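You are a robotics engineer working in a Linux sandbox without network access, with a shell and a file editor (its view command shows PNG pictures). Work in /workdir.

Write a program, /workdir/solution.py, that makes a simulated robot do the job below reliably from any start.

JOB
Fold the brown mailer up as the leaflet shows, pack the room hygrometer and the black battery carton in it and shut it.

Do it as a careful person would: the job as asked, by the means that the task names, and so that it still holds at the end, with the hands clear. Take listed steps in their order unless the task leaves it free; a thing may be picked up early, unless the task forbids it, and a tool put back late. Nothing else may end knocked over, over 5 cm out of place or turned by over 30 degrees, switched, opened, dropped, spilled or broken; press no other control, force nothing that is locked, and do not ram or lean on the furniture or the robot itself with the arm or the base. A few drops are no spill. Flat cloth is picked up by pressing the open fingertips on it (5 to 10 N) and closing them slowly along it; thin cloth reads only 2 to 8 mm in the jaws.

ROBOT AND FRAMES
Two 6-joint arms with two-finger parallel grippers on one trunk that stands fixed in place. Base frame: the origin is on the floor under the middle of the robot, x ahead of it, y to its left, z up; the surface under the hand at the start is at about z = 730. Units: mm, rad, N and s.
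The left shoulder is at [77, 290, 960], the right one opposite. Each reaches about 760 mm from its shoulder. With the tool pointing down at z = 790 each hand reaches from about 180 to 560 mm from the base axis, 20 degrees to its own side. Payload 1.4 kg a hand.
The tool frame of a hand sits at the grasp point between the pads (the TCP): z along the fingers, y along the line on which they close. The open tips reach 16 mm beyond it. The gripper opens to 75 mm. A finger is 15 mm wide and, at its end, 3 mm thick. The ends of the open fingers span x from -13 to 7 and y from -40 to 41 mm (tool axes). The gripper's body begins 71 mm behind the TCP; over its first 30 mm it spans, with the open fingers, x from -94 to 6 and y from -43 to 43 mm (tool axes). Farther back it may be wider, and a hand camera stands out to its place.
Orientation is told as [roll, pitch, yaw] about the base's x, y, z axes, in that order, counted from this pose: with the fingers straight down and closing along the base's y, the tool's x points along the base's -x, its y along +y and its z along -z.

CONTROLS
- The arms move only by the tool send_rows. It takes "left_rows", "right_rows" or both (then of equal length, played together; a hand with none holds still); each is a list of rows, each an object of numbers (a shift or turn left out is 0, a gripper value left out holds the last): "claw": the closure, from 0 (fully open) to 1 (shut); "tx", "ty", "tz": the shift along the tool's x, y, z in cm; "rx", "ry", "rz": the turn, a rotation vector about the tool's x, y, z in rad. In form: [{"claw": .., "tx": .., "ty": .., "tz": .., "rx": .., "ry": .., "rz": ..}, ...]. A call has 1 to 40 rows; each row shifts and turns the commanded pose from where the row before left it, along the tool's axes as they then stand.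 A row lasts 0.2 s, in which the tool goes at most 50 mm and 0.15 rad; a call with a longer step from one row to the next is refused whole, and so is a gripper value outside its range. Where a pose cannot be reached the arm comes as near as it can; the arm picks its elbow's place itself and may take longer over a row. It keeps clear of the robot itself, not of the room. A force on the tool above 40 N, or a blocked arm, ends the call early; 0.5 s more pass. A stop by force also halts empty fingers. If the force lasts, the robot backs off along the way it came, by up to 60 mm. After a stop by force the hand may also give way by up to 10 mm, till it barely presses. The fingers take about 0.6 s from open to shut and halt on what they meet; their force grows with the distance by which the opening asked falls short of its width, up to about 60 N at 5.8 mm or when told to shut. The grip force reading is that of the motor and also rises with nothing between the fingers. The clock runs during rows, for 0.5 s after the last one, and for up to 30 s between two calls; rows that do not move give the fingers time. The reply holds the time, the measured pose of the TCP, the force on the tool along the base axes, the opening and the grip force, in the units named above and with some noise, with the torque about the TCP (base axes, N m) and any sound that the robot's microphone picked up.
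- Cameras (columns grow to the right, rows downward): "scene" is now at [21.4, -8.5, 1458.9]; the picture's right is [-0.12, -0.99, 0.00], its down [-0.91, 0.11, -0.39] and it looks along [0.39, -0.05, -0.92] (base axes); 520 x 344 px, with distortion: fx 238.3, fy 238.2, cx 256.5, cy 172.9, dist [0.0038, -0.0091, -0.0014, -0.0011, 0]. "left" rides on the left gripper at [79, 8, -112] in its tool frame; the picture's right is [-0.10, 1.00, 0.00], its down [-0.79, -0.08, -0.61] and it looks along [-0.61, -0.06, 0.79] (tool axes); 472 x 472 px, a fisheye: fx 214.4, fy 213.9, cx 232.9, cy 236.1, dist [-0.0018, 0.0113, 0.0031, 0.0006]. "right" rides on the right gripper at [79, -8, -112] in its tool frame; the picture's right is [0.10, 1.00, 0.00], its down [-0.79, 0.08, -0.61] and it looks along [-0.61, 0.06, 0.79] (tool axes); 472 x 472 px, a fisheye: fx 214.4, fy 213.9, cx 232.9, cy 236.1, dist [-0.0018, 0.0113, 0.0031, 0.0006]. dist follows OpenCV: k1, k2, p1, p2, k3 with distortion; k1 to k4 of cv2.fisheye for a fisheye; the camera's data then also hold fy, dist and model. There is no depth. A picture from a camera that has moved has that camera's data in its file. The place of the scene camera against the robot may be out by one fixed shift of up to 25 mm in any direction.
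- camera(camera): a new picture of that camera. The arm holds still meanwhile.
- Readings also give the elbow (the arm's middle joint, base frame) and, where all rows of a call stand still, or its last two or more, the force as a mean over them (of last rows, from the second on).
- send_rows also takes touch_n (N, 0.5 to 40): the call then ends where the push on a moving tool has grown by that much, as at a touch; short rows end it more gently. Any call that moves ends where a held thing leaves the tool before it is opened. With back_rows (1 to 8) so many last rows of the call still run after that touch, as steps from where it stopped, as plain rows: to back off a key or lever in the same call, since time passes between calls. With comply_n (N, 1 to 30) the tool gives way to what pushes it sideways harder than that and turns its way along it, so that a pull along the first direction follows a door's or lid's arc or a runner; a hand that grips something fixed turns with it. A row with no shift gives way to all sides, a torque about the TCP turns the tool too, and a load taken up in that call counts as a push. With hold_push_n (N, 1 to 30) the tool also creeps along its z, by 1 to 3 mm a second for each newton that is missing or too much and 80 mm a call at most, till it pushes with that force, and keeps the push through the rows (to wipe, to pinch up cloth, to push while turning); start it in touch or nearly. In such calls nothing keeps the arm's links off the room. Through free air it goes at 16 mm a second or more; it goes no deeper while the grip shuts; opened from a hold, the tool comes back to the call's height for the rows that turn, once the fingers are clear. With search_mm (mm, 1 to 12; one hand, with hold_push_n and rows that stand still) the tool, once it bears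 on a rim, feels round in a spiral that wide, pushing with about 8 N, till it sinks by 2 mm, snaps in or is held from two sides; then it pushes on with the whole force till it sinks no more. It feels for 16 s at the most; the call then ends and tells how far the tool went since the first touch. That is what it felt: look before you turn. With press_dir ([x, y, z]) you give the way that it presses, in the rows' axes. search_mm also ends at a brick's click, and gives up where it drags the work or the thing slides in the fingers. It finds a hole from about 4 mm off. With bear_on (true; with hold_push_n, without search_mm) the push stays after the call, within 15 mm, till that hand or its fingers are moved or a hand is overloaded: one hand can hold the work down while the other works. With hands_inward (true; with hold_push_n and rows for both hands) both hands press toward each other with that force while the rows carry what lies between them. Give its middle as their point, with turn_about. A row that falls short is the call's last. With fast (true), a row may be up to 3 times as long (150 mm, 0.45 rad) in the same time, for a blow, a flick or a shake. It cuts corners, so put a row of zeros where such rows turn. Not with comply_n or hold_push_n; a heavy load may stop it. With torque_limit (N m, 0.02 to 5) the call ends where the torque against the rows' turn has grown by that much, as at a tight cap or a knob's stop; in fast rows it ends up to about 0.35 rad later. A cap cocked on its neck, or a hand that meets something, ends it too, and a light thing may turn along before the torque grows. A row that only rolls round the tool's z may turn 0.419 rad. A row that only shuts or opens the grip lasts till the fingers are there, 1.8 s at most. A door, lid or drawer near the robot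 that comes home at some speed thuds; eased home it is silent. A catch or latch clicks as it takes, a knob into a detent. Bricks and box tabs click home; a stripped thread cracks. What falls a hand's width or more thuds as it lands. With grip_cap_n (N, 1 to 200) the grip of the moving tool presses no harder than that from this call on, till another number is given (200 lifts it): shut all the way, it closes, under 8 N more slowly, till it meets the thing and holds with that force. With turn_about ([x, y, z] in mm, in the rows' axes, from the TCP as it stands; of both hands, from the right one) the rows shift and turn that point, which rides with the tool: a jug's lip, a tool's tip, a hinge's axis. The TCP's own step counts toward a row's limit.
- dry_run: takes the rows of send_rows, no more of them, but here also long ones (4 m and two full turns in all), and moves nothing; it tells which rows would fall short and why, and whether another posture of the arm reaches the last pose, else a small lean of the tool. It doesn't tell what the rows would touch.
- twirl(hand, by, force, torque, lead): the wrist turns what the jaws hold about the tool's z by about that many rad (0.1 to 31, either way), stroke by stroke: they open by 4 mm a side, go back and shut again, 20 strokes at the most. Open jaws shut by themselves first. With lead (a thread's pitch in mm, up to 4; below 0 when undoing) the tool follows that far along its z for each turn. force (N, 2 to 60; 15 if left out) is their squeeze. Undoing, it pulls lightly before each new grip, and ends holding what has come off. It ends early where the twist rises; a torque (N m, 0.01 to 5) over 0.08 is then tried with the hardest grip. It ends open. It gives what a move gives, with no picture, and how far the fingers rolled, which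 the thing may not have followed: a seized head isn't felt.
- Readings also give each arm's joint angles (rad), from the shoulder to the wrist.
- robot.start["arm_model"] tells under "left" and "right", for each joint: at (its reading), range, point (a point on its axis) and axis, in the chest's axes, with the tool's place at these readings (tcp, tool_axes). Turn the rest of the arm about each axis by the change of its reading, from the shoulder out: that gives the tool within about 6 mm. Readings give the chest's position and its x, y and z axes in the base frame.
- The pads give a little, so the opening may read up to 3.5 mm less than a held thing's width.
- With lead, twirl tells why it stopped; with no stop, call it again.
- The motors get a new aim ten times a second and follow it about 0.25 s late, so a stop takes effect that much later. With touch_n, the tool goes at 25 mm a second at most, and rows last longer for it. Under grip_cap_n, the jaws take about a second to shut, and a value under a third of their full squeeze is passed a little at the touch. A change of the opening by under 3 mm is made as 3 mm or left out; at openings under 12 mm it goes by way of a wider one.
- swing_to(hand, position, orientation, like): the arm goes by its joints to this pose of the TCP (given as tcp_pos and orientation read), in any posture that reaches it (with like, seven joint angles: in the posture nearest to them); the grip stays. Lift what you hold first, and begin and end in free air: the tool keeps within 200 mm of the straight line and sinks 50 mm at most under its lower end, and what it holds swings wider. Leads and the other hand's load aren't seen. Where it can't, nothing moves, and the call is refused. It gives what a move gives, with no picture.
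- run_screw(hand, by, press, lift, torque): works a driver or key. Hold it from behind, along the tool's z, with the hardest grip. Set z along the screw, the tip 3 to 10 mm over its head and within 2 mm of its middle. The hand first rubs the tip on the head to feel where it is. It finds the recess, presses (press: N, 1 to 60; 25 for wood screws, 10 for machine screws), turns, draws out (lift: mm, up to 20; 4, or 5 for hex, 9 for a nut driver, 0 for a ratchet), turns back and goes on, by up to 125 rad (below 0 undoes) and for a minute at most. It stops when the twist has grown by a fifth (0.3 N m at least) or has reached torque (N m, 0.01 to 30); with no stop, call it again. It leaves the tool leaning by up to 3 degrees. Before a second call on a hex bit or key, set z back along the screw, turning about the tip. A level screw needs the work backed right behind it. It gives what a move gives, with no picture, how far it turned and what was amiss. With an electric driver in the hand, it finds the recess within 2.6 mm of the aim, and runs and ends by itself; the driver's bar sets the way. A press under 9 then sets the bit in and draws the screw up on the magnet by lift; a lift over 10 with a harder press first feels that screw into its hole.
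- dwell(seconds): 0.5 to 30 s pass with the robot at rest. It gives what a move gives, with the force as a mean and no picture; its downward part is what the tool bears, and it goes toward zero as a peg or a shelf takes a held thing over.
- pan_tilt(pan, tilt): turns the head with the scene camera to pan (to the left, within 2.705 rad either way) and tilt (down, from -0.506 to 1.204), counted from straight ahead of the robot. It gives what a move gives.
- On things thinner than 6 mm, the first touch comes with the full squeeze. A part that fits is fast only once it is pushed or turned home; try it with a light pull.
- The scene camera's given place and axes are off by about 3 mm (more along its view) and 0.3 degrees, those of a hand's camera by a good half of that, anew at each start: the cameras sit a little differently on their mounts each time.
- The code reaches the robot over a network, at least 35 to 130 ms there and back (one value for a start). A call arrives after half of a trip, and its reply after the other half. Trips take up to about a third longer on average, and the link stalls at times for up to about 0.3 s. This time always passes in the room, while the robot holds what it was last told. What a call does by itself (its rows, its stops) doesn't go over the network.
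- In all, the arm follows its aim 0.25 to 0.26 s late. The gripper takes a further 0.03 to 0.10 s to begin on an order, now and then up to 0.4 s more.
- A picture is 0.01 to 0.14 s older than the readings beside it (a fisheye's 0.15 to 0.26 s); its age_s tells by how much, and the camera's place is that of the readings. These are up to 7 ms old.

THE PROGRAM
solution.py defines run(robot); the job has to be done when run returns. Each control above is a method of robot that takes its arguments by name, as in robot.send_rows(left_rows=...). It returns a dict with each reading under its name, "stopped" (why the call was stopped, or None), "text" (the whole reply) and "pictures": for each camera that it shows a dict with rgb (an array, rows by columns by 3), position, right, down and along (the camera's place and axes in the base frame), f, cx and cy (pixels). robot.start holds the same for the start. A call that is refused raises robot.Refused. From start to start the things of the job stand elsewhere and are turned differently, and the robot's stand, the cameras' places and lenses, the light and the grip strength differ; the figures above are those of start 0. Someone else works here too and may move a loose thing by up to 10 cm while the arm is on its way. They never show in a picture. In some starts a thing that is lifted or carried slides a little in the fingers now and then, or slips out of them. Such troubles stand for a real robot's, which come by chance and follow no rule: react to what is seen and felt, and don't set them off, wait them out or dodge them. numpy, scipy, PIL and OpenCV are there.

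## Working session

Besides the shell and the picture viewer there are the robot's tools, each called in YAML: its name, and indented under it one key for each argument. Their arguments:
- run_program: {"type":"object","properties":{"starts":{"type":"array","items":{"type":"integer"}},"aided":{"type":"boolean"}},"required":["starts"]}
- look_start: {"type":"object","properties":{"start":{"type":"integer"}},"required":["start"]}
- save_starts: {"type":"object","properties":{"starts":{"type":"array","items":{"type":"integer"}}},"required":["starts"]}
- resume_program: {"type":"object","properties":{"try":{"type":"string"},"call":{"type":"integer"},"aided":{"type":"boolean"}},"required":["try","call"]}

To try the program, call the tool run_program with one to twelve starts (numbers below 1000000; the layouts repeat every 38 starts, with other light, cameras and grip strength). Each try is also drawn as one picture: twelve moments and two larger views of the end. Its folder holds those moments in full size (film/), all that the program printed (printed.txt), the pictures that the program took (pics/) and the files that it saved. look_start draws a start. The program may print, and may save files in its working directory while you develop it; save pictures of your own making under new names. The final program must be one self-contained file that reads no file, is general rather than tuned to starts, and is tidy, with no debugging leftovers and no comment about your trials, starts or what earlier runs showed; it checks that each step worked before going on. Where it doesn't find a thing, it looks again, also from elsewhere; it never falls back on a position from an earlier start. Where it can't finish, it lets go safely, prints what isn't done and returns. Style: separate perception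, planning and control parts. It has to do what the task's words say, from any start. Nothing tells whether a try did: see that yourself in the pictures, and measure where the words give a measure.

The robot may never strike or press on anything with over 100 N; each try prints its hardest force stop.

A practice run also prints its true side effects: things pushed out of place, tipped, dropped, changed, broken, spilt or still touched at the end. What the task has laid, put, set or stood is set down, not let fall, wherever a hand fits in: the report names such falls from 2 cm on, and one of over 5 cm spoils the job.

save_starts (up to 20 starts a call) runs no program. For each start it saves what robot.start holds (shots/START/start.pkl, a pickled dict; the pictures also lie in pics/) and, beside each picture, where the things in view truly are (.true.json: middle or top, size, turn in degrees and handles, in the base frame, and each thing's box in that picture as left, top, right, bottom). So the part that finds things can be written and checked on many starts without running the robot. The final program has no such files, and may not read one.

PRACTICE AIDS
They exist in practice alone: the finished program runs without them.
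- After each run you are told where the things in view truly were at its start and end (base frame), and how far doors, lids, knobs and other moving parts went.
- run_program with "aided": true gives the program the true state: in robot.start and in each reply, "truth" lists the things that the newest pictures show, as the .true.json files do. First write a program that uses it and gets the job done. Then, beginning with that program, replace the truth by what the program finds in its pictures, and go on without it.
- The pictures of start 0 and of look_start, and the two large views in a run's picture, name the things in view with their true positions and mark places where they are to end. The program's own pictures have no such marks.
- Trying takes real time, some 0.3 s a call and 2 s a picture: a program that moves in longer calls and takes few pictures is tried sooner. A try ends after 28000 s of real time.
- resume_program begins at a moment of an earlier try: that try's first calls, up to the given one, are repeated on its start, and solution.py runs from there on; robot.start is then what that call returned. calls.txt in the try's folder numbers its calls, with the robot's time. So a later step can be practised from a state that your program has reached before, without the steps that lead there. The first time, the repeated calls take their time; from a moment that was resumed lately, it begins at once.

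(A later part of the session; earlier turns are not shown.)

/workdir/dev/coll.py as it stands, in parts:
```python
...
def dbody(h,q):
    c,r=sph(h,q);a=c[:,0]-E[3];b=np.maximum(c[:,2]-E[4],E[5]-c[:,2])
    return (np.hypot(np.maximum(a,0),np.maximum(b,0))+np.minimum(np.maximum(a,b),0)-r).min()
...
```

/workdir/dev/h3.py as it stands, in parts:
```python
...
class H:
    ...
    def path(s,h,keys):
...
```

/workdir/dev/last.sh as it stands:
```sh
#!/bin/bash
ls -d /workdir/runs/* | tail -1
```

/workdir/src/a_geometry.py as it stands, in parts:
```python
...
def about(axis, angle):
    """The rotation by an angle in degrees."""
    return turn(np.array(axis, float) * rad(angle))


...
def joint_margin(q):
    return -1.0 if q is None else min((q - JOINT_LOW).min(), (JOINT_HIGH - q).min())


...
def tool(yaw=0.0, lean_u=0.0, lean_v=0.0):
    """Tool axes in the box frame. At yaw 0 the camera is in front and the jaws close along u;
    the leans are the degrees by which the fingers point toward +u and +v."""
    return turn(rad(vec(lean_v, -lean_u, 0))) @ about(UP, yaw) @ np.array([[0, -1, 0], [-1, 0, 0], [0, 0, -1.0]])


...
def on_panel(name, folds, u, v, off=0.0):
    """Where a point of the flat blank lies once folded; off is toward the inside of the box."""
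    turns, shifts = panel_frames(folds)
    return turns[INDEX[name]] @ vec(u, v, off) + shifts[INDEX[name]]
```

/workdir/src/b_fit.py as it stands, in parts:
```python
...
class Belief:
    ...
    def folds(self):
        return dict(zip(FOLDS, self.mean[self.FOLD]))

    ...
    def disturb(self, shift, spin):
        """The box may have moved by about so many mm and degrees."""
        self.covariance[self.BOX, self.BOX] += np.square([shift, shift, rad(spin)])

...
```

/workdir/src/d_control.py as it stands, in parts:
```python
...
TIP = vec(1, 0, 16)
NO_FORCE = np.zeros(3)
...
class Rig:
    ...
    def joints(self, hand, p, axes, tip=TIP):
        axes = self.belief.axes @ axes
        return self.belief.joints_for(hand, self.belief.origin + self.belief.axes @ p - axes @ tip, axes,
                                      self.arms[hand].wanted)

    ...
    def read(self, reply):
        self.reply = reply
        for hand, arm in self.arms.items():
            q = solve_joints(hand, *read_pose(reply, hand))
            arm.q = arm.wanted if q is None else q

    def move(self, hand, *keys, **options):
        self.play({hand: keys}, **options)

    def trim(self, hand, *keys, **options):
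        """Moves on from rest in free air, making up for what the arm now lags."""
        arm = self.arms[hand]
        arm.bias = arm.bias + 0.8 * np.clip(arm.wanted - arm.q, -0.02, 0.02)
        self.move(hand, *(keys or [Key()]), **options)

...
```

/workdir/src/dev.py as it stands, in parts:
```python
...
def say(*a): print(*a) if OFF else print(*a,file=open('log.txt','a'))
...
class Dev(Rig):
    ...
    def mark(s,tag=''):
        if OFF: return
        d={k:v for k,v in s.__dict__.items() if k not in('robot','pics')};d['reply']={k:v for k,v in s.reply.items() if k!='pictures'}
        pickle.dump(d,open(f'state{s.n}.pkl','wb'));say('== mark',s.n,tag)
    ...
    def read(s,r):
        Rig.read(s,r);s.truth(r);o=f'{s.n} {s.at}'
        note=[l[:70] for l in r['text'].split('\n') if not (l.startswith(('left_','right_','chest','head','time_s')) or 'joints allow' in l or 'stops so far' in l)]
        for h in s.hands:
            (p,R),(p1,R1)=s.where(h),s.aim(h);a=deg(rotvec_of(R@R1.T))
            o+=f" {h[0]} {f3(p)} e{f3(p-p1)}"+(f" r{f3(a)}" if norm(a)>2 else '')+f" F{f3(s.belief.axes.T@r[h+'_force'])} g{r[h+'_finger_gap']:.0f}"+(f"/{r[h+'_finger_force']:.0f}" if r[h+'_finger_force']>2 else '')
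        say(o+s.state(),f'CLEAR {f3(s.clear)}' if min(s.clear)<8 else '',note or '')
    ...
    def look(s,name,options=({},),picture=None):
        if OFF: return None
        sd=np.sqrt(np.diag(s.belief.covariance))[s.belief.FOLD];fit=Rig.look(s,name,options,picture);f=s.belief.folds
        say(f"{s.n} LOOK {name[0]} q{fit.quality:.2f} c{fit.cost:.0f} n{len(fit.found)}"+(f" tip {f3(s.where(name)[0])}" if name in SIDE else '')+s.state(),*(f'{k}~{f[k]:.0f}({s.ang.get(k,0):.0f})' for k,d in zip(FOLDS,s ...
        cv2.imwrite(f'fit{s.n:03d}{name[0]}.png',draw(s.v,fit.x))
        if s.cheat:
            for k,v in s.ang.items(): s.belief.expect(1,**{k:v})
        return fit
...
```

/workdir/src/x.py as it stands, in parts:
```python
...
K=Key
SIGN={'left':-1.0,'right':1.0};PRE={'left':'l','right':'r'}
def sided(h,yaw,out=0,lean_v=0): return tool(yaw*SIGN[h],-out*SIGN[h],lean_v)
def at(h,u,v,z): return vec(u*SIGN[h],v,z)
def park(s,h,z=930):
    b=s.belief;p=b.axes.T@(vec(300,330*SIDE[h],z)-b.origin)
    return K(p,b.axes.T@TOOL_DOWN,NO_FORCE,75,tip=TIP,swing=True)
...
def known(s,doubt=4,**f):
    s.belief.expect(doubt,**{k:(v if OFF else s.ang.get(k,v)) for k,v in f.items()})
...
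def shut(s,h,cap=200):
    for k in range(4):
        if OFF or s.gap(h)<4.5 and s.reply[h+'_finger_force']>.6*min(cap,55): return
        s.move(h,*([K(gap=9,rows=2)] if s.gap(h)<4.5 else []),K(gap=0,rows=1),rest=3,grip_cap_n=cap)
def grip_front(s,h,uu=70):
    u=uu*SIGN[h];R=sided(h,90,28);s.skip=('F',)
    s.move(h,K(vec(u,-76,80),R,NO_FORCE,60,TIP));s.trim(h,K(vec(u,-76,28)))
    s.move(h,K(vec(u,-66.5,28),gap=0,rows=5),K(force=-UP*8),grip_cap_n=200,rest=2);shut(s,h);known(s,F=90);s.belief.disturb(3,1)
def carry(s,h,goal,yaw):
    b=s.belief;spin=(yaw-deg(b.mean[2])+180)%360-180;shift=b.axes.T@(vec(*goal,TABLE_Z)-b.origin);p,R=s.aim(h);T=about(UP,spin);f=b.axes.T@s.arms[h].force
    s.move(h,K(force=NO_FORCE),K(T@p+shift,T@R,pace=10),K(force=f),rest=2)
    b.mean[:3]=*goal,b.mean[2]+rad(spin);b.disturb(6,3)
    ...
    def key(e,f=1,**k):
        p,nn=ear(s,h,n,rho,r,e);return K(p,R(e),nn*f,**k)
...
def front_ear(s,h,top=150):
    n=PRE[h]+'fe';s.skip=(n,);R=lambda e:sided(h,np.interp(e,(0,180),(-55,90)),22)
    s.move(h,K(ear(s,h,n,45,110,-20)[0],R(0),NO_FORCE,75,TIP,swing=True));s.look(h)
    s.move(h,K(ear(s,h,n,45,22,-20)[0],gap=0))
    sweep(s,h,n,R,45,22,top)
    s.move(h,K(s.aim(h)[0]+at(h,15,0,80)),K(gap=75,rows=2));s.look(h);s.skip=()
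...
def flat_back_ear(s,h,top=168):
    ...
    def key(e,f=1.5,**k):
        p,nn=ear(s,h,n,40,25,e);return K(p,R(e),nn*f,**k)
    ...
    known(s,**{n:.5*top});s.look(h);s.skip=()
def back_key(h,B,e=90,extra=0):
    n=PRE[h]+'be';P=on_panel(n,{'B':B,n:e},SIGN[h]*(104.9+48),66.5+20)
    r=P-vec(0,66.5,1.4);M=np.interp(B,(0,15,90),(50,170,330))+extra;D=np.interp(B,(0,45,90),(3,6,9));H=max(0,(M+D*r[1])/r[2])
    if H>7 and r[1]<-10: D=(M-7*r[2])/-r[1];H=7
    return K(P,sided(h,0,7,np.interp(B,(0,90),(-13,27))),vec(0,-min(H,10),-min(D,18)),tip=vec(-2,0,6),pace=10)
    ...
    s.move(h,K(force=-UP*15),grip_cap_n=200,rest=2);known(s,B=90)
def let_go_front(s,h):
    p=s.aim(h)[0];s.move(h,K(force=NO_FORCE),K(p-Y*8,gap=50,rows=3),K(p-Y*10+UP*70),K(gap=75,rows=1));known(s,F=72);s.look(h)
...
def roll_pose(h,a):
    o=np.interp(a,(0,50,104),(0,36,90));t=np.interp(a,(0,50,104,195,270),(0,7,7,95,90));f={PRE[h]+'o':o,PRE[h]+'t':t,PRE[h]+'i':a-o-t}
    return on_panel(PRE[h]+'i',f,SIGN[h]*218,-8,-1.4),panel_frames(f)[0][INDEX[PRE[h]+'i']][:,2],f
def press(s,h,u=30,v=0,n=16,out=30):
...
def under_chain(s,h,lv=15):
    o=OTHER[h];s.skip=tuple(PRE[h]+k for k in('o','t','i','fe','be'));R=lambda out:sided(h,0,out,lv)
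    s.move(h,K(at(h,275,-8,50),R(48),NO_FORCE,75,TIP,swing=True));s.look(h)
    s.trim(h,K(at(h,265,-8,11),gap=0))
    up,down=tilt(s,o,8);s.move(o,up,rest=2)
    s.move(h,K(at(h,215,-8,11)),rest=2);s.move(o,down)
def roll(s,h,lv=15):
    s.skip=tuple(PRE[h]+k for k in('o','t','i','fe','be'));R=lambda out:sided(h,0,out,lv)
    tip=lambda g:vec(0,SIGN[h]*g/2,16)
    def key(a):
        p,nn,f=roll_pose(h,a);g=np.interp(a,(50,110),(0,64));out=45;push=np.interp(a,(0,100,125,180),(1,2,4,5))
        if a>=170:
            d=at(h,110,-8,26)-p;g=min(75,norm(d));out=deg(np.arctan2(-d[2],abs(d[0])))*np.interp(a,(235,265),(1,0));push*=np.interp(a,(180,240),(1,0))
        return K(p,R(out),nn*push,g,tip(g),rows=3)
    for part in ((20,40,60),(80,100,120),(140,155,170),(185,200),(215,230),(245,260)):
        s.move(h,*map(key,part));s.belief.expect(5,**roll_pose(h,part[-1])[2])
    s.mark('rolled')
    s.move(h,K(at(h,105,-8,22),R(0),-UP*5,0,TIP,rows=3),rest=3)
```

resume_program:
  try: "048_start24"
  call: 60
  aided: true

```text
start 24: the program ran to its end; ended at 146 s after 12 calls; force stops 0; side effects: pk box front is still touched; picture: runs/050_start24/film.png
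truly, at the start (base frame, mm): brown mailer middle [359.0, 28.0, 731.0], turned -87.0 degrees; room hygrometer middle [452.0, 359.0, 740.0], turned 58.0 degrees; brown mailer inside top [363.0, 28.0, 733.0], turned -87.0 degrees; black battery carton middle [382.0, -278.0, 738.0], turned 76.0 degrees; brown mailer left wall top middle [348.0, 202.0, 731.0], turned to 0.0 degrees (shut 90.0, open 0.0); brown mailer left outer wall middle [351.0, 167.0, 731.0], turned to 0.0 degrees (shut 90.0, open 0.0); brown mailer left inner wall middle [346.0, 236.0, 731.0], turned to 0.0 degrees (shut 90.0, open 0.0); brown mailer left front ear middle [254.0, 156.0, 731.0], turned to -0.0 degrees (shut 90.0, open 0.0); brown mailer left back ear middle [447.0, 168.0, 731.0], turned to 0.0 degrees (shut 90.0, open 0.0); brown mailer right front ear middle [270.0, -113.0, 731.0], turned to -0.0 degrees (shut 90.0, open 0.0); brown mailer right wall top middle [369.0, -147.0, 731.0], turned to 0.0 degrees (shut 90.0, open 0.0); brown mailer right outer wall middle [367.0, -112.0, 731.0], turned to 0.0 degrees (shut 90.0, open 0.0); brown mailer right inner wall middle [371.0, -181.0, 731.0], turned to 0.0 degrees (shut 90.0, open 0.0); brown mailer right back ear middle [463.0, -101.0, 731.0], turned to 0.0 degrees (shut 90.0, open 0.0); brown mailer front wall middle [261.0, 22.0, 731.0], turned to 0.0 degrees (shut 90.0, open 0.0); brown mailer back wall middle [457.0, 34.0, 731.0], turned to -0.0 degrees (shut 90.0, open 0.0)
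truly, at the end (base frame, mm): brown mailer middle [367.0, 31.0, 731.0], turned -89.0 degrees; room hygrometer middle [452.0, 359.0, 740.0], turned 58.0 degrees; brown mailer inside top [371.0, 31.0, 733.0], turned -89.0 degrees; black battery carton middle [382.0, -278.0, 738.0], turned 76.0 degrees; brown mailer right inner wall middle [368.0, -86.0, 793.0], turned to 63.1 degrees (shut 90.0, open 0.0); brown mailer left front ear middle [299.0, 165.0, 762.0], turned to -1.2 degrees (shut 90.0, open 0.0); brown mailer right wall top middle [368.0, -117.0, 783.0], turned to 55.0 degrees (shut 90.0, open 0.0); brown mailer front wall middle [301.0, 30.0, 763.0], turned to 91.1 degrees (shut 90.0, open 0.0); brown mailer right outer wall middle [368.0, -98.0, 756.0], turned to 50.2 degrees (shut 90.0, open 0.0); brown mailer left outer wall middle [366.0, 171.0, 732.0], turned to 0.7 degrees (shut 90.0, open 0.0); brown mailer left wall top middle [365.0, 205.0, 732.0], turned to 1.3 degrees (shut 90.0, open 0.0); brown mailer left inner wall middle [365.0, 240.0, 734.0], turned to 1.3 degrees (shut 90.0, open 0.0); brown mailer right back ear middle [465.0, -103.0, 732.0], turned to 0.5 degrees (shut 90.0, open 0.0); brown mailer left back ear middle [462.0, 166.0, 732.0], turned to 1.3 degrees (shut 90.0, open 0.0); brown mailer back wall middle [465.0, 31.0, 731.0], turned to -0.0 degrees (shut 90.0, open 0.0); brown mailer right lid wing middle [564.0, -88.0, 732.0], turned to 0.5 degrees (shut 90.0, open 0.0)
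truly, parts that move: brown mailer left wall top turns from 90 (shut) to 0 (open) degrees: 0 at the start, 0 to 1.3 on the way, 1.3 at the end; brown mailer left outer wall turns from 90 (shut) to 0 (open) degrees: 0 at the start, 0 to 0.7 on the way, 0.7 at the end; brown mailer left inner wall turns from 90 (shut) to 0 (open) degrees: 0 at the start, 0 to 1.3 on the way, 1.3 at the end; brown mailer left front ear turns from 90 (shut) to 0 (open) degrees: -0 at the start, -1.2 to -0 on the way, -1.2 at the end; brown mailer left back ear turns from 90 (shut) to 0 (open) degrees: 0 at the start, 0 to 1.3 on the way, 1.3 at the end; brown mailer right front ear turns from 90 (shut) to 0 (open) degrees: -0 at the start, -0 to 89.6 on the way, 88.1 at the end; brown mailer right wall top turns from 90 (shut) to 0 (open) degrees: 0 at the start, 0 to 97.9 on the way, 55 at the end; brown mailer right outer wall turns from 90 (shut) to 0 (open) degrees: 0 at the start, 0 to 90 on the way, 50.2 at the end
```

```bash
cd /workdir; d=$(sh dev/last.sh); cat $d/log.txt | cut -c1-170
```

```text
61 run:6 r 99,-7,31 e-5,1,7 r-1,2,-0 F1,2,5 g18/47 box0,5,1,y0 ri=73 rt=91  
62 run:7 r 99,-6,30 e-5,2,6 r0,2,0 F2,0,3 g18/50 box0,5,2,y0 ri=76 rt=88  
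angles: [0.681, 0.499, 0.0, 2.033, 0.288, 1.681, 0.654]
right_elbow: [173.9, -208.0, 1192.1]
right joints allow a turn about the tool's z of: [1.396, -2.793]
chest position: [0.0, -0.4, 959.9]
chest axes: [[1.0, 0.0, 0.0001], [0.0, 1.0, 0.0001], [-0.0001, -0.0001, 1.0]]
head pan, tilt: [0.12, 1.094]
63 run:8 r 100,-5,30 e-4,3,6 F2,0,4 g16/52 box0,5,1,y1 ri=90 ro=90 rt=78  
64 run:9 r 103,-4,30 e-1,4,6 F-1,0,2 g8/58 box0,5,2,y1 ri=111 rt=69  
65 run:10 r 104,-8,26 e0,0,2 F-1,1,19 g8/58 box0,5,2,y1   
66 run:11 r 103,-7,94 e-2,1,4 F1,-1,-1 g75 box0,5,2,y0 rfe=88 ri=62 ro=51 rt=55  
67 LOOK r q0.47 c4 n97 tip 104,-11,95 box0,3,2,y0  rfe~80(88) ro~87(51) rt~88(55) ri~76(62)
68 run:12 r 104,-8,82 e0,0,2 F3,-2,0 g0/44 box0,3,2,y0   
69 run:13 r 108,-15,63 e4,-7,-3 F0,0,9 g0/44 box0,3,1,y0 ri=63 ro=50 rt=56  
70 run:14 r 108,-17,61 e4,-9,-5 r-2,0,-0 F0,0,17 g0/44 box0,3,2,y0 ri=64 CLEAR 99,6,95 
71 run:15 r 110,-20,58 e6,-12,-8 r-3,-1,-0 F0,0,25 g0/44 box0,3,2,y0 ri=65 rt=55  
72 run:16 r 104,-6,93 e0,2,3 F0,1,-1 g0/44 box0,3,1,y1 ri=63 CLEAR 109,6,89 
```

```bash
cd /workdir; python3 - <<'E'
import pickle
d=pickle.load(open('runs/049_start24/pic068r.pkl','rb'));print(list(d['reply']));print(d['reply']['text'])
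for k,v in d['things'].items():
    if 'right' in k or k=='brown mailer': print(k,{a:b for a,b in v.items() if a not in('name','box')})
E
cat runs/049_start24/calls.txt | tail -9 | cut -c1-200
```

```text
60 119.8 s send_rows
61 121.5 s send_rows
62 121.6 s camera
63 123.8 s send_rows
64 126.7 s send_rows
65 126.8 s camera
66 129.7 s send_rows
67 133.1 s send_rows
68 133.1 s cameraTraceback (most recent call last):
  File "<stdin>", line 2, in <module>
ModuleNotFoundError: No module named 'b_fit'
```

```bash
cd /workdir; python3 - <<'E'
import pickle,sys
sys.path.insert(0,'src')
d=pickle.load(open('runs/049_start24/pic068r.pkl','rb'));print(list(d['reply']));print(d['reply']['text'][:200])
for k,v in d['things'].items():
    if 'right in' in k or 'right wall' in k or 'right out' in k or k=='brown mailer': print(k,{a:b for a,b in v.items() if a not in('name','box')})
import cv2
im=cv2.imread('runs/049_start24/pics/090_right.png')
cv2.imwrite('view/m.png',cv2.resize(im[70:260,170:450],None,fx=4,fy=4,interpolation=cv2.INTER_CUBIC))
E
```

```text
['stopped', 'text', 'time_s', 'left_tcp_pos', 'left_orientation', 'left_force', 'left_mean force', 'left_wrist_torque', 'left_finger_gap', 'left_finger_force', 'left_joint angles', 'left_elbow', 'right_tcp_pos', 'right_orientation', 'right_force', 'right_mean force', 'right_wrist_torque', 'right_finger_gap', 'right_finger_force', 'right_joint angles', 'right_elbow', "right joints allow a turn about the tool's z of", 'chest position', 'chest axes', 'head pan, tilt', 'truth']
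time_s: 133.1
left_tcp_pos: [296.5, 117.7, 756.2]
left_orientation: [-0.15, -0.441, -1.482]
left_force: [-1.5, 1.6, 3.1]
left_mean force: [-0.97, 1.19, 2.1]
left_wrist_torque: [-0.14, -0.12, 0.02]
lef
brown mailer {'centre': [367.0, 31.0, 731.0], 'size': [216.0, 133.0, 3.0], 'yaw': -89.0, 'tilt': 0, 'foot_top_z': [730.0, 733.0]}
brown mailer right wall top {'centre': [368.0, -74.0, 796.0], 'moves': 'turns', 'axis': [-1.0, -0.01, 0.0], 'pivot': [368.0, -77.0, 795.0], 'now': 69.7, 'shut_open': [90.0, 0.0]}
brown mailer right outer wall {'centre': [368.0, -77.0, 763.0], 'moves': 'turns', 'axis': [-1.0, -0.01, 0.0], 'pivot': [368.0, -77.0, 731.0], 'now': 89.7, 'shut_open': [90.0, 0.0]}
brown mailer right inner wall {'centre': [368.0, -69.0, 766.0], 'handles': [[368.0, -67.0, 743.0]], 'moves': 'turns', 'axis': [-1.0, -0.01, 0.0], 'pivot': [368.0, -71.0, 797.0], 'now': 107.0, 'shut_open': [90.0, 0.0]}
```

View /workdir/view/m.png

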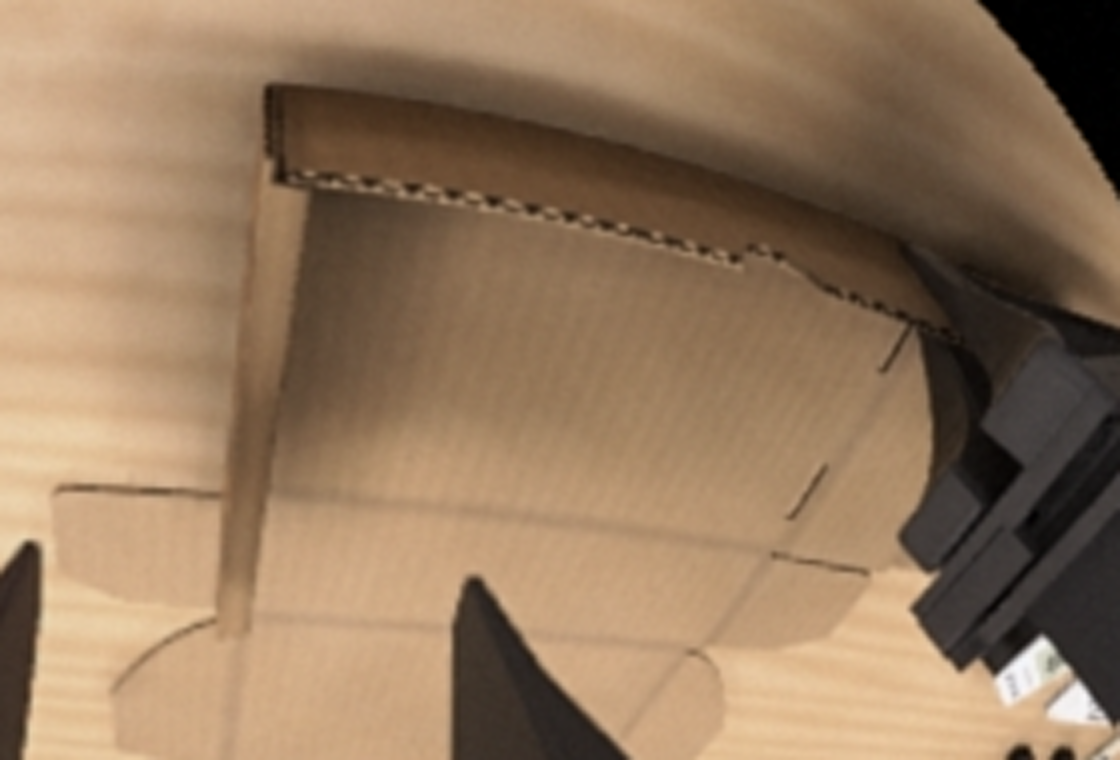

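```bash
cd /workdir; sed -i "s/l.startswith(('left_','right_','chest','head','time_s'))/l.split(':')[0].replace('right','left') in KNOWN/" src/dev.py; sed -i "s/^def f3/KNOWN='time_s,left_tcp_pos,left_orientation,left_force,left_mean force,left_wrist_torque,left_finger_gap,left_finger_force,left_joint angles,left_elbow,chest position,chest axes'.split(',')+['head pan, tilt']\ndef f3/" src/dev.py
cat > solution.py <<'E'
import sys; sys.path.insert(0,'/workdir/src')
from x import *
@guard
def run(robot):
    s=Dev(robot,(48,60));s.cheat=True;h='right'
    s.move(h,K(at(h,104,-8,24),sided(h,0,0,15),NO_FORCE,0,TIP,rows=3),rest=3);s.look(h)
    s.move(h,K(),rest=6)
    s.move(h,K(gap=26,rows=2),K(at(h,104,-8,14)),K(gap=0,rows=1),rest=6,grip_cap_n=200);s.look(h)
    s.move(h,K(gap=20,rows=2),K(gap=0,rows=1),rest=6,grip_cap_n=200)
    s.move('right',K(force=NO_FORCE,gap=40,rows=3),K(at('right',105,-8,110)),K(gap=75),rest=3);s.look('right')
    s.move(h,K(at(h,104,-8,80),sided(h,90,5,5),gap=0),rest=3)
    s.move(h,K(at(h,104,-8,66)),K(force=-UP*8),rest=2)
    s.move(h,K(force=-UP*16),rest=2)
    s.move(h,K(force=-UP*24),rest=2)
    s.move(h,K(force=NO_FORCE),K(at(h,104,-8,90)),rest=2)
E
python3 - <<'E'
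import cv2
im=cv2.imread('view/tmpl.png');print(im.shape)
E
```

```text
(960, 1040, 3)
```

resume_program:
  try: "048_start24"
  call: 60
  aided: true

```text
start 24: the program ran to its end; ended at 144 s after 13 calls; force stops 0; side effects: pk box front is still touched; picture: runs/051_start24/film.png
truly, at the start (base frame, mm): brown mailer middle [359.0, 28.0, 731.0], turned -87.0 degrees; room hygrometer middle [452.0, 359.0, 740.0], turned 58.0 degrees; brown mailer inside top [363.0, 28.0, 733.0], turned -87.0 degrees; black battery carton middle [382.0, -278.0, 738.0], turned 76.0 degrees; brown mailer left wall top middle [348.0, 202.0, 731.0], turned to 0.0 degrees (shut 90.0, open 0.0); brown mailer left outer wall middle [351.0, 167.0, 731.0], turned to 0.0 degrees (shut 90.0, open 0.0); brown mailer left inner wall middle [346.0, 236.0, 731.0], turned to 0.0 degrees (shut 90.0, open 0.0); brown mailer left front ear middle [254.0, 156.0, 731.0], turned to -0.0 degrees (shut 90.0, open 0.0); brown mailer left back ear middle [447.0, 168.0, 731.0], turned to 0.0 degrees (shut 90.0, open 0.0); brown mailer right front ear middle [270.0, -113.0, 731.0], turned to -0.0 degrees (shut 90.0, open 0.0); brown mailer right wall top middle [369.0, -147.0, 731.0], turned to 0.0 degrees (shut 90.0, open 0.0); brown mailer right outer wall middle [367.0, -112.0, 731.0], turned to 0.0 degrees (shut 90.0, open 0.0); brown mailer right inner wall middle [371.0, -181.0, 731.0], turned to 0.0 degrees (shut 90.0, open 0.0); brown mailer right back ear middle [463.0, -101.0, 731.0], turned to 0.0 degrees (shut 90.0, open 0.0); brown mailer front wall middle [261.0, 22.0, 731.0], turned to 0.0 degrees (shut 90.0, open 0.0); brown mailer back wall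 middle [457.0, 34.0, 731.0], turned to -0.0 degrees (shut 90.0, open 0.0)
truly, at the end (base frame, mm): brown mailer middle [368.0, 31.0, 731.0], turned -90.0 degrees; room hygrometer middle [452.0, 359.0, 740.0], turned 58.0 degrees; brown mailer inside top [372.0, 31.0, 733.0], turned -90.0 degrees; black battery carton middle [382.0, -278.0, 738.0], turned 76.0 degrees; brown mailer right wall top middle [369.0, -74.0, 795.0], turned to 85.9 degrees (shut 90.0, open 0.0); brown mailer left front ear middle [300.0, 165.0, 762.0], turned to -1.2 degrees (shut 90.0, open 0.0); brown mailer right inner wall middle [369.0, -70.0, 764.0], turned to 93.4 degrees (shut 90.0, open 0.0); brown mailer right outer wall middle [369.0, -78.0, 763.0], turned to 89.6 degrees (shut 90.0, open 0.0); brown mailer front wall middle [302.0, 30.0, 763.0], turned to 90.7 degrees (shut 90.0, open 0.0); brown mailer left outer wall middle [367.0, 171.0, 732.0], turned to 0.6 degrees (shut 90.0, open 0.0); brown mailer left wall top middle [367.0, 206.0, 732.0], turned to 1.2 degrees (shut 90.0, open 0.0); brown mailer left inner wall middle [366.0, 240.0, 734.0], turned to 1.3 degrees (shut 90.0, open 0.0); brown mailer right back ear middle [466.0, -103.0, 732.0], turned to 0.5 degrees (shut 90.0, open 0.0); brown mailer left back ear middle [464.0, 167.0, 732.0], turned to 1.3 degrees (shut 90.0, open 0.0); brown mailer back wall middle [466.0, 32.0, 732.0], turned to 0.0 degrees (shut 90.0, open 0.0); brown mailer right lid wing middle [565.0, -88.0, 732.0], turned to 0.5 degrees (shut 90.0, open 0.0)
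truly, parts that move: brown mailer left wall top turns from 90 (shut) to 0 (open) degrees: 0 at the start, 0 to 1.3 on the way, 1.2 at the end; brown mailer left outer wall turns from 90 (shut) to 0 (open) degrees: 0 at the start, 0 to 0.7 on the way, 0.6 at the end; brown mailer left inner wall turns from 90 (shut) to 0 (open) degrees: 0 at the start, 0 to 1.3 on the way, 1.3 at the end; brown mailer left front ear turns from 90 (shut) to 0 (open) degrees: -0 at the start, -1.2 to -0 on the way, -1.2 at the end; brown mailer left back ear turns from 90 (shut) to 0 (open) degrees: 0 at the start, 0 to 1.3 on the way, 1.3 at the end; brown mailer right front ear turns from 90 (shut) to 0 (open) degrees: -0 at the start, -0 to 89.6 on the way, 89.6 at the end; brown mailer right wall top turns from 90 (shut) to 0 (open) degrees: 0 at the start, 0 to 97.9 on the way, 85.9 at the end; brown mailer right outer wall turns from 90 (shut) to 0 (open) degrees: 0 at the start, 0 to 89.9 on the way, 89.6 at the end
```

```bash
cd /workdir; d=$(sh dev/last.sh); cat $d/log.txt | cut -c1-170
```

```text
61 run:6 r 99,-7,31 e-5,1,7 r-1,2,-0 F1,2,5 g18/47 box0,5,1,y0 ri=73 rt=91  
62 LOOK r q0.59 c1 n60 tip 101,-9,31 box1,4,1,y0  rfe~80(90) ro~91(89) rt~91(91) ri~79(73)
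63 run:7 r 101,-10,31 e-5,1,7 r-1,2,-0 F1,1,4 g18/46 box1,4,1,y0 ri=74 rt=90  
64 run:8 r 105,-6,27 e1,2,13 F4,-4,12 g9/58 box1,5,2,y0 F=90 ri=104 ro=90 rt=77  
65 LOOK r q0.57 c1 n59 tip 104,-7,27 box1,5,2,y0  rt~91(77) ri~73(104)
66 run:9 r 104,-4,16 e0,4,1 F2,-1,2 g8/58 box1,5,2,y0 ri=100 rt=81  ['heard: click, click']
67 run:10 r 106,-7,115 e1,1,5 F0,0,-2 g75 box1,5,2,y0 F=91 ri=99  
68 LOOK r q0.57 c3 n90 tip 107,-9,114 box1,4,2,y0  rt~77(81) ri~104(99)
69 run:11 r 105,-9,81 e1,-1,1 F1,0,1 g0/45 box1,4,2,y0   
70 run:12 r 108,-14,64 e4,-6,-2 F-1,1,11 g0/44 box1,4,2,y0 ri=98 rt=82  
71 run:13 r 107,-15,62 e3,-7,-4 r-2,0,0 F-1,1,18 g0/44 box1,4,2,y0 ri=94 rt=85 CLEAR 99,5,94 
72 run:14 r 109,-19,59 e5,-11,-7 r-3,-1,0 F-1,1,26 g0/45 box1,4,2,y0 ri=93 rt=86  
73 run:15 r 104,-6,93 e0,2,3 F0,0,-1 g0/44 box1,4,1,y0  CLEAR 109,6,89 
```

```bash
cd /workdir; python3 - <<'E'
t=open('src/x.py').read()
t=t.replace("SIGN[h]*218,-8,-1.4)","SIGN[h]*226,-8,-1.4)")
t=t.replace("d=at(h,110,-8,26)-p","d=at(h,110,-8,18)-p")
t=t.replace("""    s.mark('rolled')
    s.move(h,K(at(h,105,-8,22),R(0),-UP*5,0,TIP,rows=3),rest=3)
""","""    s.mark('rolled')
def seat(s,h,lv=15):
    R=sided(h,0,0,lv)
    s.move(h,K(at(h,104,-8,20),R,NO_FORCE,0,TIP,rows=2),rest=3,grip_cap_n=200)
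    for k in range(5):
        if s.gap(h)<10.5: break
        s.move(h,K(gap=s.gap(h)+6,rows=2),K(gap=0,rows=1),rest=4)
    s.move(h,K(),rest=2,grip_cap_n=12)
    s.move(h,K(force=-UP*15),K(at(h,104,-8,8),force=-UP*24),rest=3)
    s.move(h,K(force=NO_FORCE),K(gap=40,rows=4),K(at(h,105,-8,110)),K(gap=75),rest=2,grip_cap_n=200);s.look(h)
""")
open('src/x.py','w').write(t)
E
cat > solution.py <<'E'
import sys; sys.path.insert(0,'/workdir/src')
from x import *
@guard
def run(robot):
    s=Dev(robot,(48,54));s.cheat=True;h='right'
    roll(s,h);seat(s,h)
E
```

```text
(no output)
```

resume_program:
  try: "048_start24"
  call: 54
  aided: true

```text
start 24: the program ran to its end; ended at 130 s after 11 calls; force stops 0; side effects: pk box front is still touched; picture: runs/052_start24/film.png
truly, at the start (base frame, mm): brown mailer middle [359.0, 28.0, 731.0], turned -87.0 degrees; room hygrometer middle [452.0, 359.0, 740.0], turned 58.0 degrees; brown mailer inside top [363.0, 28.0, 733.0], turned -87.0 degrees; black battery carton middle [382.0, -278.0, 738.0], turned 76.0 degrees; brown mailer left wall top middle [348.0, 202.0, 731.0], turned to 0.0 degrees (shut 90.0, open 0.0); brown mailer left outer wall middle [351.0, 167.0, 731.0], turned to 0.0 degrees (shut 90.0, open 0.0); brown mailer left inner wall middle [346.0, 236.0, 731.0], turned to 0.0 degrees (shut 90.0, open 0.0); brown mailer left front ear middle [254.0, 156.0, 731.0], turned to -0.0 degrees (shut 90.0, open 0.0); brown mailer left back ear middle [447.0, 168.0, 731.0], turned to 0.0 degrees (shut 90.0, open 0.0); brown mailer right front ear middle [270.0, -113.0, 731.0], turned to -0.0 degrees (shut 90.0, open 0.0); brown mailer right wall top middle [369.0, -147.0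, 731.0], turned to 0.0 degrees (shut 90.0, open 0.0); brown mailer right outer wall middle [367.0, -112.0, 731.0], turned to 0.0 degrees (shut 90.0, open 0.0); brown mailer right inner wall middle [371.0, -181.0, 731.0], turned to 0.0 degrees (shut 90.0, open 0.0); brown mailer right back ear middle [463.0, -101.0, 731.0], turned to 0.0 degrees (shut 90.0, open 0.0); brown mailer front wall middle [261.0, 22.0, 731.0], turned to 0.0 degrees (shut 90.0, open 0.0); brown mailer back wall middle [457.0, 34.0, 731.0], turned to -0.0 degrees (shut 90.0, open 0.0)
truly, at the end (base frame, mm): brown mailer middle [365.0, 30.0, 731.0], turned -90.0 degrees; room hygrometer middle [452.0, 359.0, 740.0], turned 58.0 degrees; brown mailer inside top [369.0, 30.0, 733.0], turned -90.0 degrees; black battery carton middle [382.0, -278.0, 738.0], turned 76.0 degrees; brown mailer left front ear middle [298.0, 165.0, 762.0], turned to -1.2 degrees (shut 90.0, open 0.0); brown mailer right wall top middle [366.0, -75.0, 795.0], turned to 82.6 degrees (shut 90.0, open 0.0); brown mailer front wall middle [299.0, 30.0, 763.0], turned to 91.2 degrees (shut 90.0, open 0.0); brown mailer left outer wall middle [364.0, 170.0, 732.0], turned to 0.6 degrees (shut 90.0, open 0.0); brown mailer right inner wall middle [366.0, -71.0, 764.0], turned to 96.7 degrees (shut 90.0, open 0.0); brown mailer right outer wall middle [366.0, -78.0, 763.0], turned to 89.6 degrees (shut 90.0, open 0.0); brown mailer right front ear middle [330.0, -75.0, 761.0], turned to 89.6 degrees (shut 90.0, open 0.0); brown mailer left wall top middle [364.0, 205.0, 732.0], turned to 1.2 degrees (shut 90.0, open 0.0); brown mailer left inner wall middle [364.0, 239.0, 734.0], turned to 1.3 degrees (shut 90.0, open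 0.0); brown mailer right back ear middle [463.0, -104.0, 732.0], turned to 0.5 degrees (shut 90.0, open 0.0); brown mailer left back ear middle [461.0, 166.0, 732.0], turned to 1.3 degrees (shut 90.0, open 0.0); brown mailer back wall middle [463.0, 31.0, 732.0], turned to 0.0 degrees (shut 90.0, open 0.0)
truly, parts that move: brown mailer left wall top turns from 90 (shut) to 0 (open) degrees: 0 at the start, 0 to 3.1 on the way, 1.2 at the end; brown mailer left outer wall turns from 90 (shut) to 0 (open) degrees: 0 at the start, 0 to 2.1 on the way, 0.6 at the end; brown mailer left inner wall turns from 90 (shut) to 0 (open) degrees: 0 at the start, 0 to 2.2 on the way, 1.3 at the end; brown mailer left front ear turns from 90 (shut) to 0 (open) degrees: -0 at the start, -1.2 to -0 on the way, -1.2 at the end; brown mailer left back ear turns from 90 (shut) to 0 (open) degrees: 0 at the start, 0 to 1.7 on the way, 1.3 at the end; brown mailer right front ear turns from 90 (shut) to 0 (open) degrees: -0 at the start, -0 to 90 on the way, 89.6 at the end; brown mailer right wall top turns from 90 (shut) to 0 (open) degrees: 0 at the start, 0 to 98.6 on the way, 82.6 at the end; brown mailer right outer wall turns from 90 (shut) to 0 (open) degrees: 0 at the start, 0 to 90.4 on the way, 89.6 at the end
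```

```bash
cd /workdir; d=$(sh dev/last.sh); cat $d/log.txt | cut -c1-170
```

```text
55 roll:151 r 180,-5,97 e-2,3,4 F1,1,-4 g11 box2,5,2,y0 rfe=87 ri=8 ro=47 rt=9  
56 roll:151 r 83,-12,112 e0,-4,-0 F2,-2,3 g64 box2,4,2,y0 F=91 rfe=90 ri=13 ro=90 rt=18  
57 roll:151 r 59,-14,67 e4,-6,-9 F0,1,4 g75 box1,4,2,y0 ri=12 ro=89 rt=81  
58 roll:151 r 58,-11,49 e2,-3,-0 F0,-1,-0 g62 box1,4,2,y0 ri=15 rt=99  
59 roll:151 r 70,-8,32 e0,0,3 F3,-3,3 g40 box1,4,2,y0 ri=40 ro=90  
60 roll:151 r 88,-7,23 e-4,1,6 r-1,2,-0 F5,-2,3 g22/34 box0,4,2,y1 ri=66 ro=89 rt=95  
== mark 60 rolled
61 seat:155 r 103,-7,24 e-1,1,4 F-2,2,-1 g8/58 box0,4,2,y1 ri=110 ro=90 rt=70  
62 seat:159 r 103,-7,24 e-1,1,4 F-2,3,0 g9/14 box0,4,2,y0   
63 seat:160 r 107,-16,-2 e3,-8,-10 F-1,2,23 g9/12 box1,3,2,y0 ri=98 rt=83 CLEAR 7,43,93 ['heard: click, click']
64 seat:161 r 104,-6,114 e-1,2,4 F0,0,-2 g74 box1,3,1,y0 ri=97  
65 LOOK r q0.57 c1 n103 tip 104,-9,115 box1,2,1,y0  rfe~80(90) ro~89(90) rt~93(83) ri~81(97)
```

```bash
cd /workdir; python3 - <<'E'
t=open('src/x.py').read()
a=t.index('def back_key');b=t.index('def let_go_front')
t=t[:a]+'''def grip_back_ear(s,h,lean):
    n=PRE[h]+'be';s.skip=(n,PRE[h]+'fe');tip=vec(-2,0,6)
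    def pose(e=None):
        f=dict(s.belief.folds);f[n]=e or f[n];return on_panel(n,f,SIGN[h]*(104.9+46),66.5+22)
    R=sided(h,0,2,lean)
    s.move(h,K(pose()-R[:,2]*45,R,NO_FORCE,75,tip,swing=True));s.look(h)
    s.trim(h,K(pose(),gap=50),K(pose(90),gap=10,rows=4));shut(s,h);s.move(h,K(force=-UP*8));known(s,**{n:90})
def turn_back(s,h,B):
    p,R=s.aim(h);hinge=vec(p[0],66.5,1.4);by=B-s.belief.folds['B'];n=int(abs(by)/10+1)
    s.move(h,*[K(hinge+about(X,a)@(p-hinge),about(X,a)@R) for a in np.linspace(0,by,n+1)[1:]],rest=2)
    known(s,B=B);s.belief.disturb(5,2)
def let_go(s,h,by=60):
    p,R=s.aim(h);s.move(h,K(force=NO_FORCE),K(gap=40,rows=3),K(p-R[:,2]*by),K(gap=75,rows=2))
def raise_back(s,h):
    o=OTHER[h]
    grip_back_ear(s,o,-14);turn_back(s,o,48)
    grip_back_ear(s,h,-10);let_go(s,o,70);turn_back(s,h,91);s.move(h,K(force=-UP*14));s.look(o)
'''+t[b:]
a=t.index('def roll(');b=t.index("    for part in ((20")
t=t[:a]+'''def roll_key(h,a,lv=15):
    p,nn,f=roll_pose(h,a);g=np.interp(a,(50,110),(0,64));out=45;push=np.interp(a,(0,100,125,180),(1,2,4,5))
    if a>=170:
        d=at(h,110,-8,18)-p;g=min(75,norm(d));out=deg(np.arctan2(-d[2],abs(d[0])))*np.interp(a,(235,265),(1,0));push*=np.interp(a,(180,240),(1,0))
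    return K(p,sided(h,0,out,lv),nn*push,g,vec(0,SIGN[h]*g/2,16),rows=3)
def crease_chain(s,h):
    under_chain(s,h)
    keys=[roll_key(h,a) for a in (20,40,60,80,100,110)];back=[roll_key(h,a) for a in (90,70,45)]
    for k in keys+back: k.gap,k.tip=0,TIP
    for k in back: k.force=NO_FORCE
    s.move(h,*keys);s.move(h,*back,K(at(h,235,-8,130)),K(gap=75,rows=2));known(s,**{PRE[h]+'o':50,PRE[h]+'fe':88});s.look(h)
def roll(s,h):
    s.skip=tuple(PRE[h]+k for k in('o','t','i','fe','be'));key=lambda a:roll_key(h,a)
    s.move(h,K(at(h,240,-8,130),key(0).axes,NO_FORCE,75,TIP,swing=True));s.look(h)
    s.trim(h,K(roll_pose(h,45)[0],gap=0))
'''+t[b:].replace("((20,40,60),(80,100,120)","((60,80,100),(120,)")
open('src/x.py','w').write(t)
E
cat > solution.py <<'E'
import sys; sys.path.insert(0,'/workdir/src')
from x import *
@guard
def run(robot):
    s=Dev(robot,(45,57))
    crease_chain(s,'right');let_go_front(s,'left');s.move('left',park(s,'left'));grip_front(s,'right')
    front_ear(s,'left');flat_back_ear(s,'left');crease_chain(s,'left');let_go_front(s,'right');s.mark('creased')
    raise_back(s,'right');s.mark('B')
    roll(s,'left');seat(s,'left');s.mark('left')
E
OFF=1 python3 -c "import solution,dev;solution.run(None)" | grep -v fin
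```

```text
grip_fron:61 PANEL 0 cam ri 70,-76,28
grip_fron:62 PANEL -1 cam ri 70,-67,28
EXC Trouble('the left hand cannot reach [-111.   99.   91.]') ['run:8', 'raise_back:117', 'grip_back_ear:107', 'move:157', 'play:79', 'play:120', 'plan:108', 'reach:98']
```

```bash
cd /workdir; cat > /tmp/t.py <<'E'
import sys; sys.path.insert(0,'/workdir/src')
from x import *
s=Dev(None,(45,57))
def ok(h,B,e,lean):
    R=about(X,B)@about(Y*SIGN[h],90-e)@tool(0,0,lean-B);p=on_panel(PRE[h]+'be',{'B':B,PRE[h]+'be':e},SIGN[h]*151,88.5)
    q=s.joints(h,p,R,vec(-2,0,6))
    return joint_margin(q)>.12 and coll.dbody(h,q)>12
for x in (345,365,385,405):
  for y in (-30,0,30):
    s.belief.mean[:3]=x,y,rad(-90);o=f'{x} {y}:'
    for h in SIDE:
      for B in (0,45,90):
        L=[l for l in range(-45,60,2) if ok(h,B,80,l)];o+=f' {h[0]}{B}:{L[0]}..{L[-1]}'
    print(o)
E
OFF=1 python3 /tmp/t.py
```

```text
345 -30: l0:-13..59 l45:-17..59 l90:-19..59 r0:-25..59 r45:-31..59 r90:-35..59
345 0: l0:-15..59 l45:-19..59 l90:-21..59 r0:-25..59 r45:-29..59 r90:-33..59
345 30: l0:-15..59 l45:-19..59 l90:-23..59 r0:-23..59 r45:-27..59 r90:-31..59
365 -30: l0:-9..59 l45:-13..59 l90:-17..59 r0:-21..59 r45:-27..59 r90:-31..59
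365 0: l0:-11..59 l45:-15..59 l90:-19..59 r0:-21..59 r45:-25..59 r90:-29..59
365 30: l0:-11..59 l45:-17..59 l90:-21..59 r0:-19..59 r45:-23..59 r90:-27..59
385 -30: l0:-5..59 l45:-9..59 l90:-13..59 r0:-17..59 r45:-23..59 r90:-27..59
385 0: l0:-7..59 l45:-11..59 l90:-15..59 r0:-17..59 r45:-21..59 r90:-25..59
385 30: l0:-9..59 l45:-13..59 l90:-17..59 r0:-13..59 r45:-19..59 r90:-23..59
405 -30: l0:-1..59 l45:-7..59 l90:-9..59 r0:-13..59 r45:-19..59 r90:-25..59
405 0: l0:-3..59 l45:-9..59 l90:-13..59 r0:-11..59 r45:-17..59 r90:-21..59
405 30: l0:-5..59 l45:-9..59 l90:-13..59 r0:-9..59 r45:-15..59 r90:-19..59
```

```bash
cd /workdir; python3 - <<'E'
t=open('src/x.py').read()
t=t.replace("SIGN[h]*(104.9+46),66.5+22)","SIGN[h]*(104.9+42),66.5+24)")
t=t.replace("grip_back_ear(s,o,-14);turn_back(s,o,48)","grip_back_ear(s,o,-8);turn_back(s,o,50)").replace("grip_back_ear(s,h,-10)","grip_back_ear(s,h,-6)")
open('src/x.py','w').write(t)
E
cat > solution.py <<'E'
import sys; sys.path.insert(0,'/workdir/src')
from x import *
@guard
def run(robot):
    s=Dev(robot,(45,57))
    let_go_front(s,'left');s.move('left',park(s,'left'));grip_front(s,'right')
    front_ear(s,'left');flat_back_ear(s,'left');crease_chain(s,'left');carry(s,'right',(360,0),-90);let_go_front(s,'right');s.mark('creased')
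    raise_back(s,'right');s.mark('B')
    roll(s,'left');seat(s,'left');s.mark('left')
E
OFF=1 python3 -c "import solution,dev;solution.run(None)" | grep -v fin
```

```text
EXC Trouble('the left hand cannot reach [-111.   97.   88.]') ['run:8', 'raise_back:117', 'grip_back_ear:107', 'move:157', 'play:79', 'play:120', 'plan:108', 'reach:98']
```

```bash
cd /workdir; python3 - <<'E'
t=open('src/x.py').read()
t=t.replace("""    R=sided(h,0,2,lean)
    s.move(h,K(pose()-R[:,2]*45,R,NO_FORCE,75,tip,swing=True));s.look(h)
""","""    lean=next(l for l in range(lean,30,2) if joint_margin(s.joints(h,pose()+UP*42,sided(h,0,2,l),tip))>.12);R=sided(h,0,2,lean);say('lean',lean)
    s.move(h,K(pose()+UP*42,R,NO_FORCE,75,tip,swing=True));s.look(h)
""")
t=t.replace("grip_back_ear(s,o,-8)","grip_back_ear(s,o,-12)")
open('src/x.py','w').write(t)
E
sed -i 's/(360,0)/(350,10)/' solution.py
OFF=1 python3 -c "import solution,dev;solution.run(None)" | grep -v fin
```

```text
lean -8
lean -6
raise_bac:118 clear -7,117,61 105,24,25
roll:155 PANEL -1 body lw -55,-8,76
roll:155 PANEL -1 body lw -56,-8,49
roll:155 PANEL -1 body lw -70,-8,28
roll:155 PANEL 2 body lw -92,-8,17
seat:159 PANEL 1 body lw -104,-8,20
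seat:163 PANEL 1 body lw -104,-8,20
seat:164 PANEL 1 body lw -104,-8,8
seat:165 PANEL 0 body lw -105,-8,110
```

```bash
cd /workdir; python3 - <<'E'
t=open('src/x.py').read()
t=t.replace("turn_back(s,h,91);s.move(h,K(force=-UP*14));s.look(o)","turn_back(s,h,91);carry(s,h,(395,0),-90);s.move(h,K(force=-UP*12));s.look(o)")
t=t.replace("lv=15","lv=21")
open('src/x.py','w').write(t)
E
OFF=1 python3 -c "import solution,dev;solution.run(None)" | grep -v fin
```

```text
lean -8
lean -6
roll:155 PANEL 5 body lw -55,-8,76
roll:155 PANEL 5 body lw -56,-8,49
```

resume_program:
  try: "045_start24"
  call: 57
  aided: true

```text
start 24: the program ran to its end; ended at 240 s after 64 calls; force stops 0; side effects: pk box right back ear is still touched; picture: runs/053_start24/film.png
truly, at the start (base frame, mm): brown mailer middle [359.0, 28.0, 731.0], turned -87.0 degrees; room hygrometer middle [452.0, 359.0, 740.0], turned 58.0 degrees; brown mailer inside top [363.0, 28.0, 733.0], turned -87.0 degrees; black battery carton middle [382.0, -278.0, 738.0], turned 76.0 degrees; brown mailer left wall top middle [348.0, 202.0, 731.0], turned to 0.0 degrees (shut 90.0, open 0.0); brown mailer left outer wall middle [351.0, 167.0, 731.0], turned to 0.0 degrees (shut 90.0, open 0.0); brown mailer left inner wall middle [346.0, 236.0, 731.0], turned to 0.0 degrees (shut 90.0, open 0.0); brown mailer left front ear middle [254.0, 156.0, 731.0], turned to -0.0 degrees (shut 90.0, open 0.0); brown mailer left back ear middle [447.0, 168.0, 731.0], turned to 0.0 degrees (shut 90.0, open 0.0); brown mailer right front ear middle [270.0, -113.0, 731.0], turned to -0.0 degrees (shut 90.0, open 0.0); brown mailer right wall top middle [369.0, -147.0, 731.0], turned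 to 0.0 degrees (shut 90.0, open 0.0); brown mailer right outer wall middle [367.0, -112.0, 731.0], turned to 0.0 degrees (shut 90.0, open 0.0); brown mailer right inner wall middle [371.0, -181.0, 731.0], turned to 0.0 degrees (shut 90.0, open 0.0); brown mailer right back ear middle [463.0, -101.0, 731.0], turned to 0.0 degrees (shut 90.0, open 0.0); brown mailer front wall middle [261.0, 22.0, 731.0], turned to 0.0 degrees (shut 90.0, open 0.0); brown mailer back wall middle [457.0, 34.0, 731.0], turned to -0.0 degrees (shut 90.0, open 0.0)
truly, at the end (base frame, mm): brown mailer middle [395.0, 2.0, 732.0], turned -91.0 degrees; room hygrometer middle [452.0, 359.0, 740.0], turned 58.0 degrees; brown mailer inside top [399.0, 2.0, 733.0], turned -91.0 degrees; black battery carton middle [382.0, -278.0, 738.0], turned 76.0 degrees; brown mailer right back ear middle [430.0, -106.0, 761.0], turned to 84.6 degrees (shut 90.0, open 0.0); brown mailer right outer wall middle [393.0, -138.0, 732.0], turned to 0.4 degrees (shut 90.0, open 0.0); brown mailer right front ear middle [346.0, -109.0, 769.0], turned to 77.7 degrees (shut 90.0, open 0.0); brown mailer right wall top middle [393.0, -173.0, 732.0], turned to 0.0 degrees (shut 90.0, open 0.0); brown mailer left lid wing middle [462.0, 122.0, 861.0], turned to -1.5 degrees (shut 90.0, open 0.0); brown mailer left front ear middle [349.0, 114.0, 769.0], turned to 77.8 degrees (shut 90.0, open 0.0); brown mailer right inner wall middle [393.0, -207.0, 732.0], turned to 0.0 degrees (shut 90.0, open 0.0); brown mailer left back ear middle [432.0, 109.0, 761.0], turned to 86.1 degrees (shut 90.0, open 0.0); brown mailer right lid wing middle [459.0, -119.0, 861.0], turned to -0.8 degrees (shut 90.0, open 0.0); brown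 mailer back wall middle [461.0, 1.0, 763.0], turned to 91.5 degrees (shut 90.0, open 0.0); brown mailer lid middle [460.0, 1.0, 860.0], turned to -1.5 degrees (shut 90.0, open 0.0); brown mailer left outer wall middle [396.0, 142.0, 733.0], turned to 2.2 degrees (shut 90.0, open 0.0)
truly, parts that move: brown mailer left wall top turns from 90 (shut) to 0 (open) degrees: 0 at the start, 0 to 15 on the way, 15 at the end; brown mailer left outer wall turns from 90 (shut) to 0 (open) degrees: 0 at the start, 0 to 11.2 on the way, 2.2 at the end; brown mailer left inner wall turns from 90 (shut) to 0 (open) degrees: 0 at the start, -1.3 to 5.4 on the way, -1.3 at the end; brown mailer left front ear turns from 90 (shut) to 0 (open) degrees: -0 at the start, -1.2 to 148.8 on the way, 77.8 at the end; brown mailer left back ear turns from 90 (shut) to 0 (open) degrees: 0 at the start, 0 to 169.2 on the way, 86.1 at the end; brown mailer right front ear turns from 90 (shut) to 0 (open) degrees: -0 at the start, -0 to 79.7 on the way, 77.7 at the end; brown mailer right wall top turns from 90 (shut) to 0 (open) degrees: 0 at the start, 0 to 0 on the way, 0 at the end; brown mailer right outer wall turns from 90 (shut) to 0 (open) degrees: 0 at the start, 0 to 9.2 on the way, 0.4 at the end
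```

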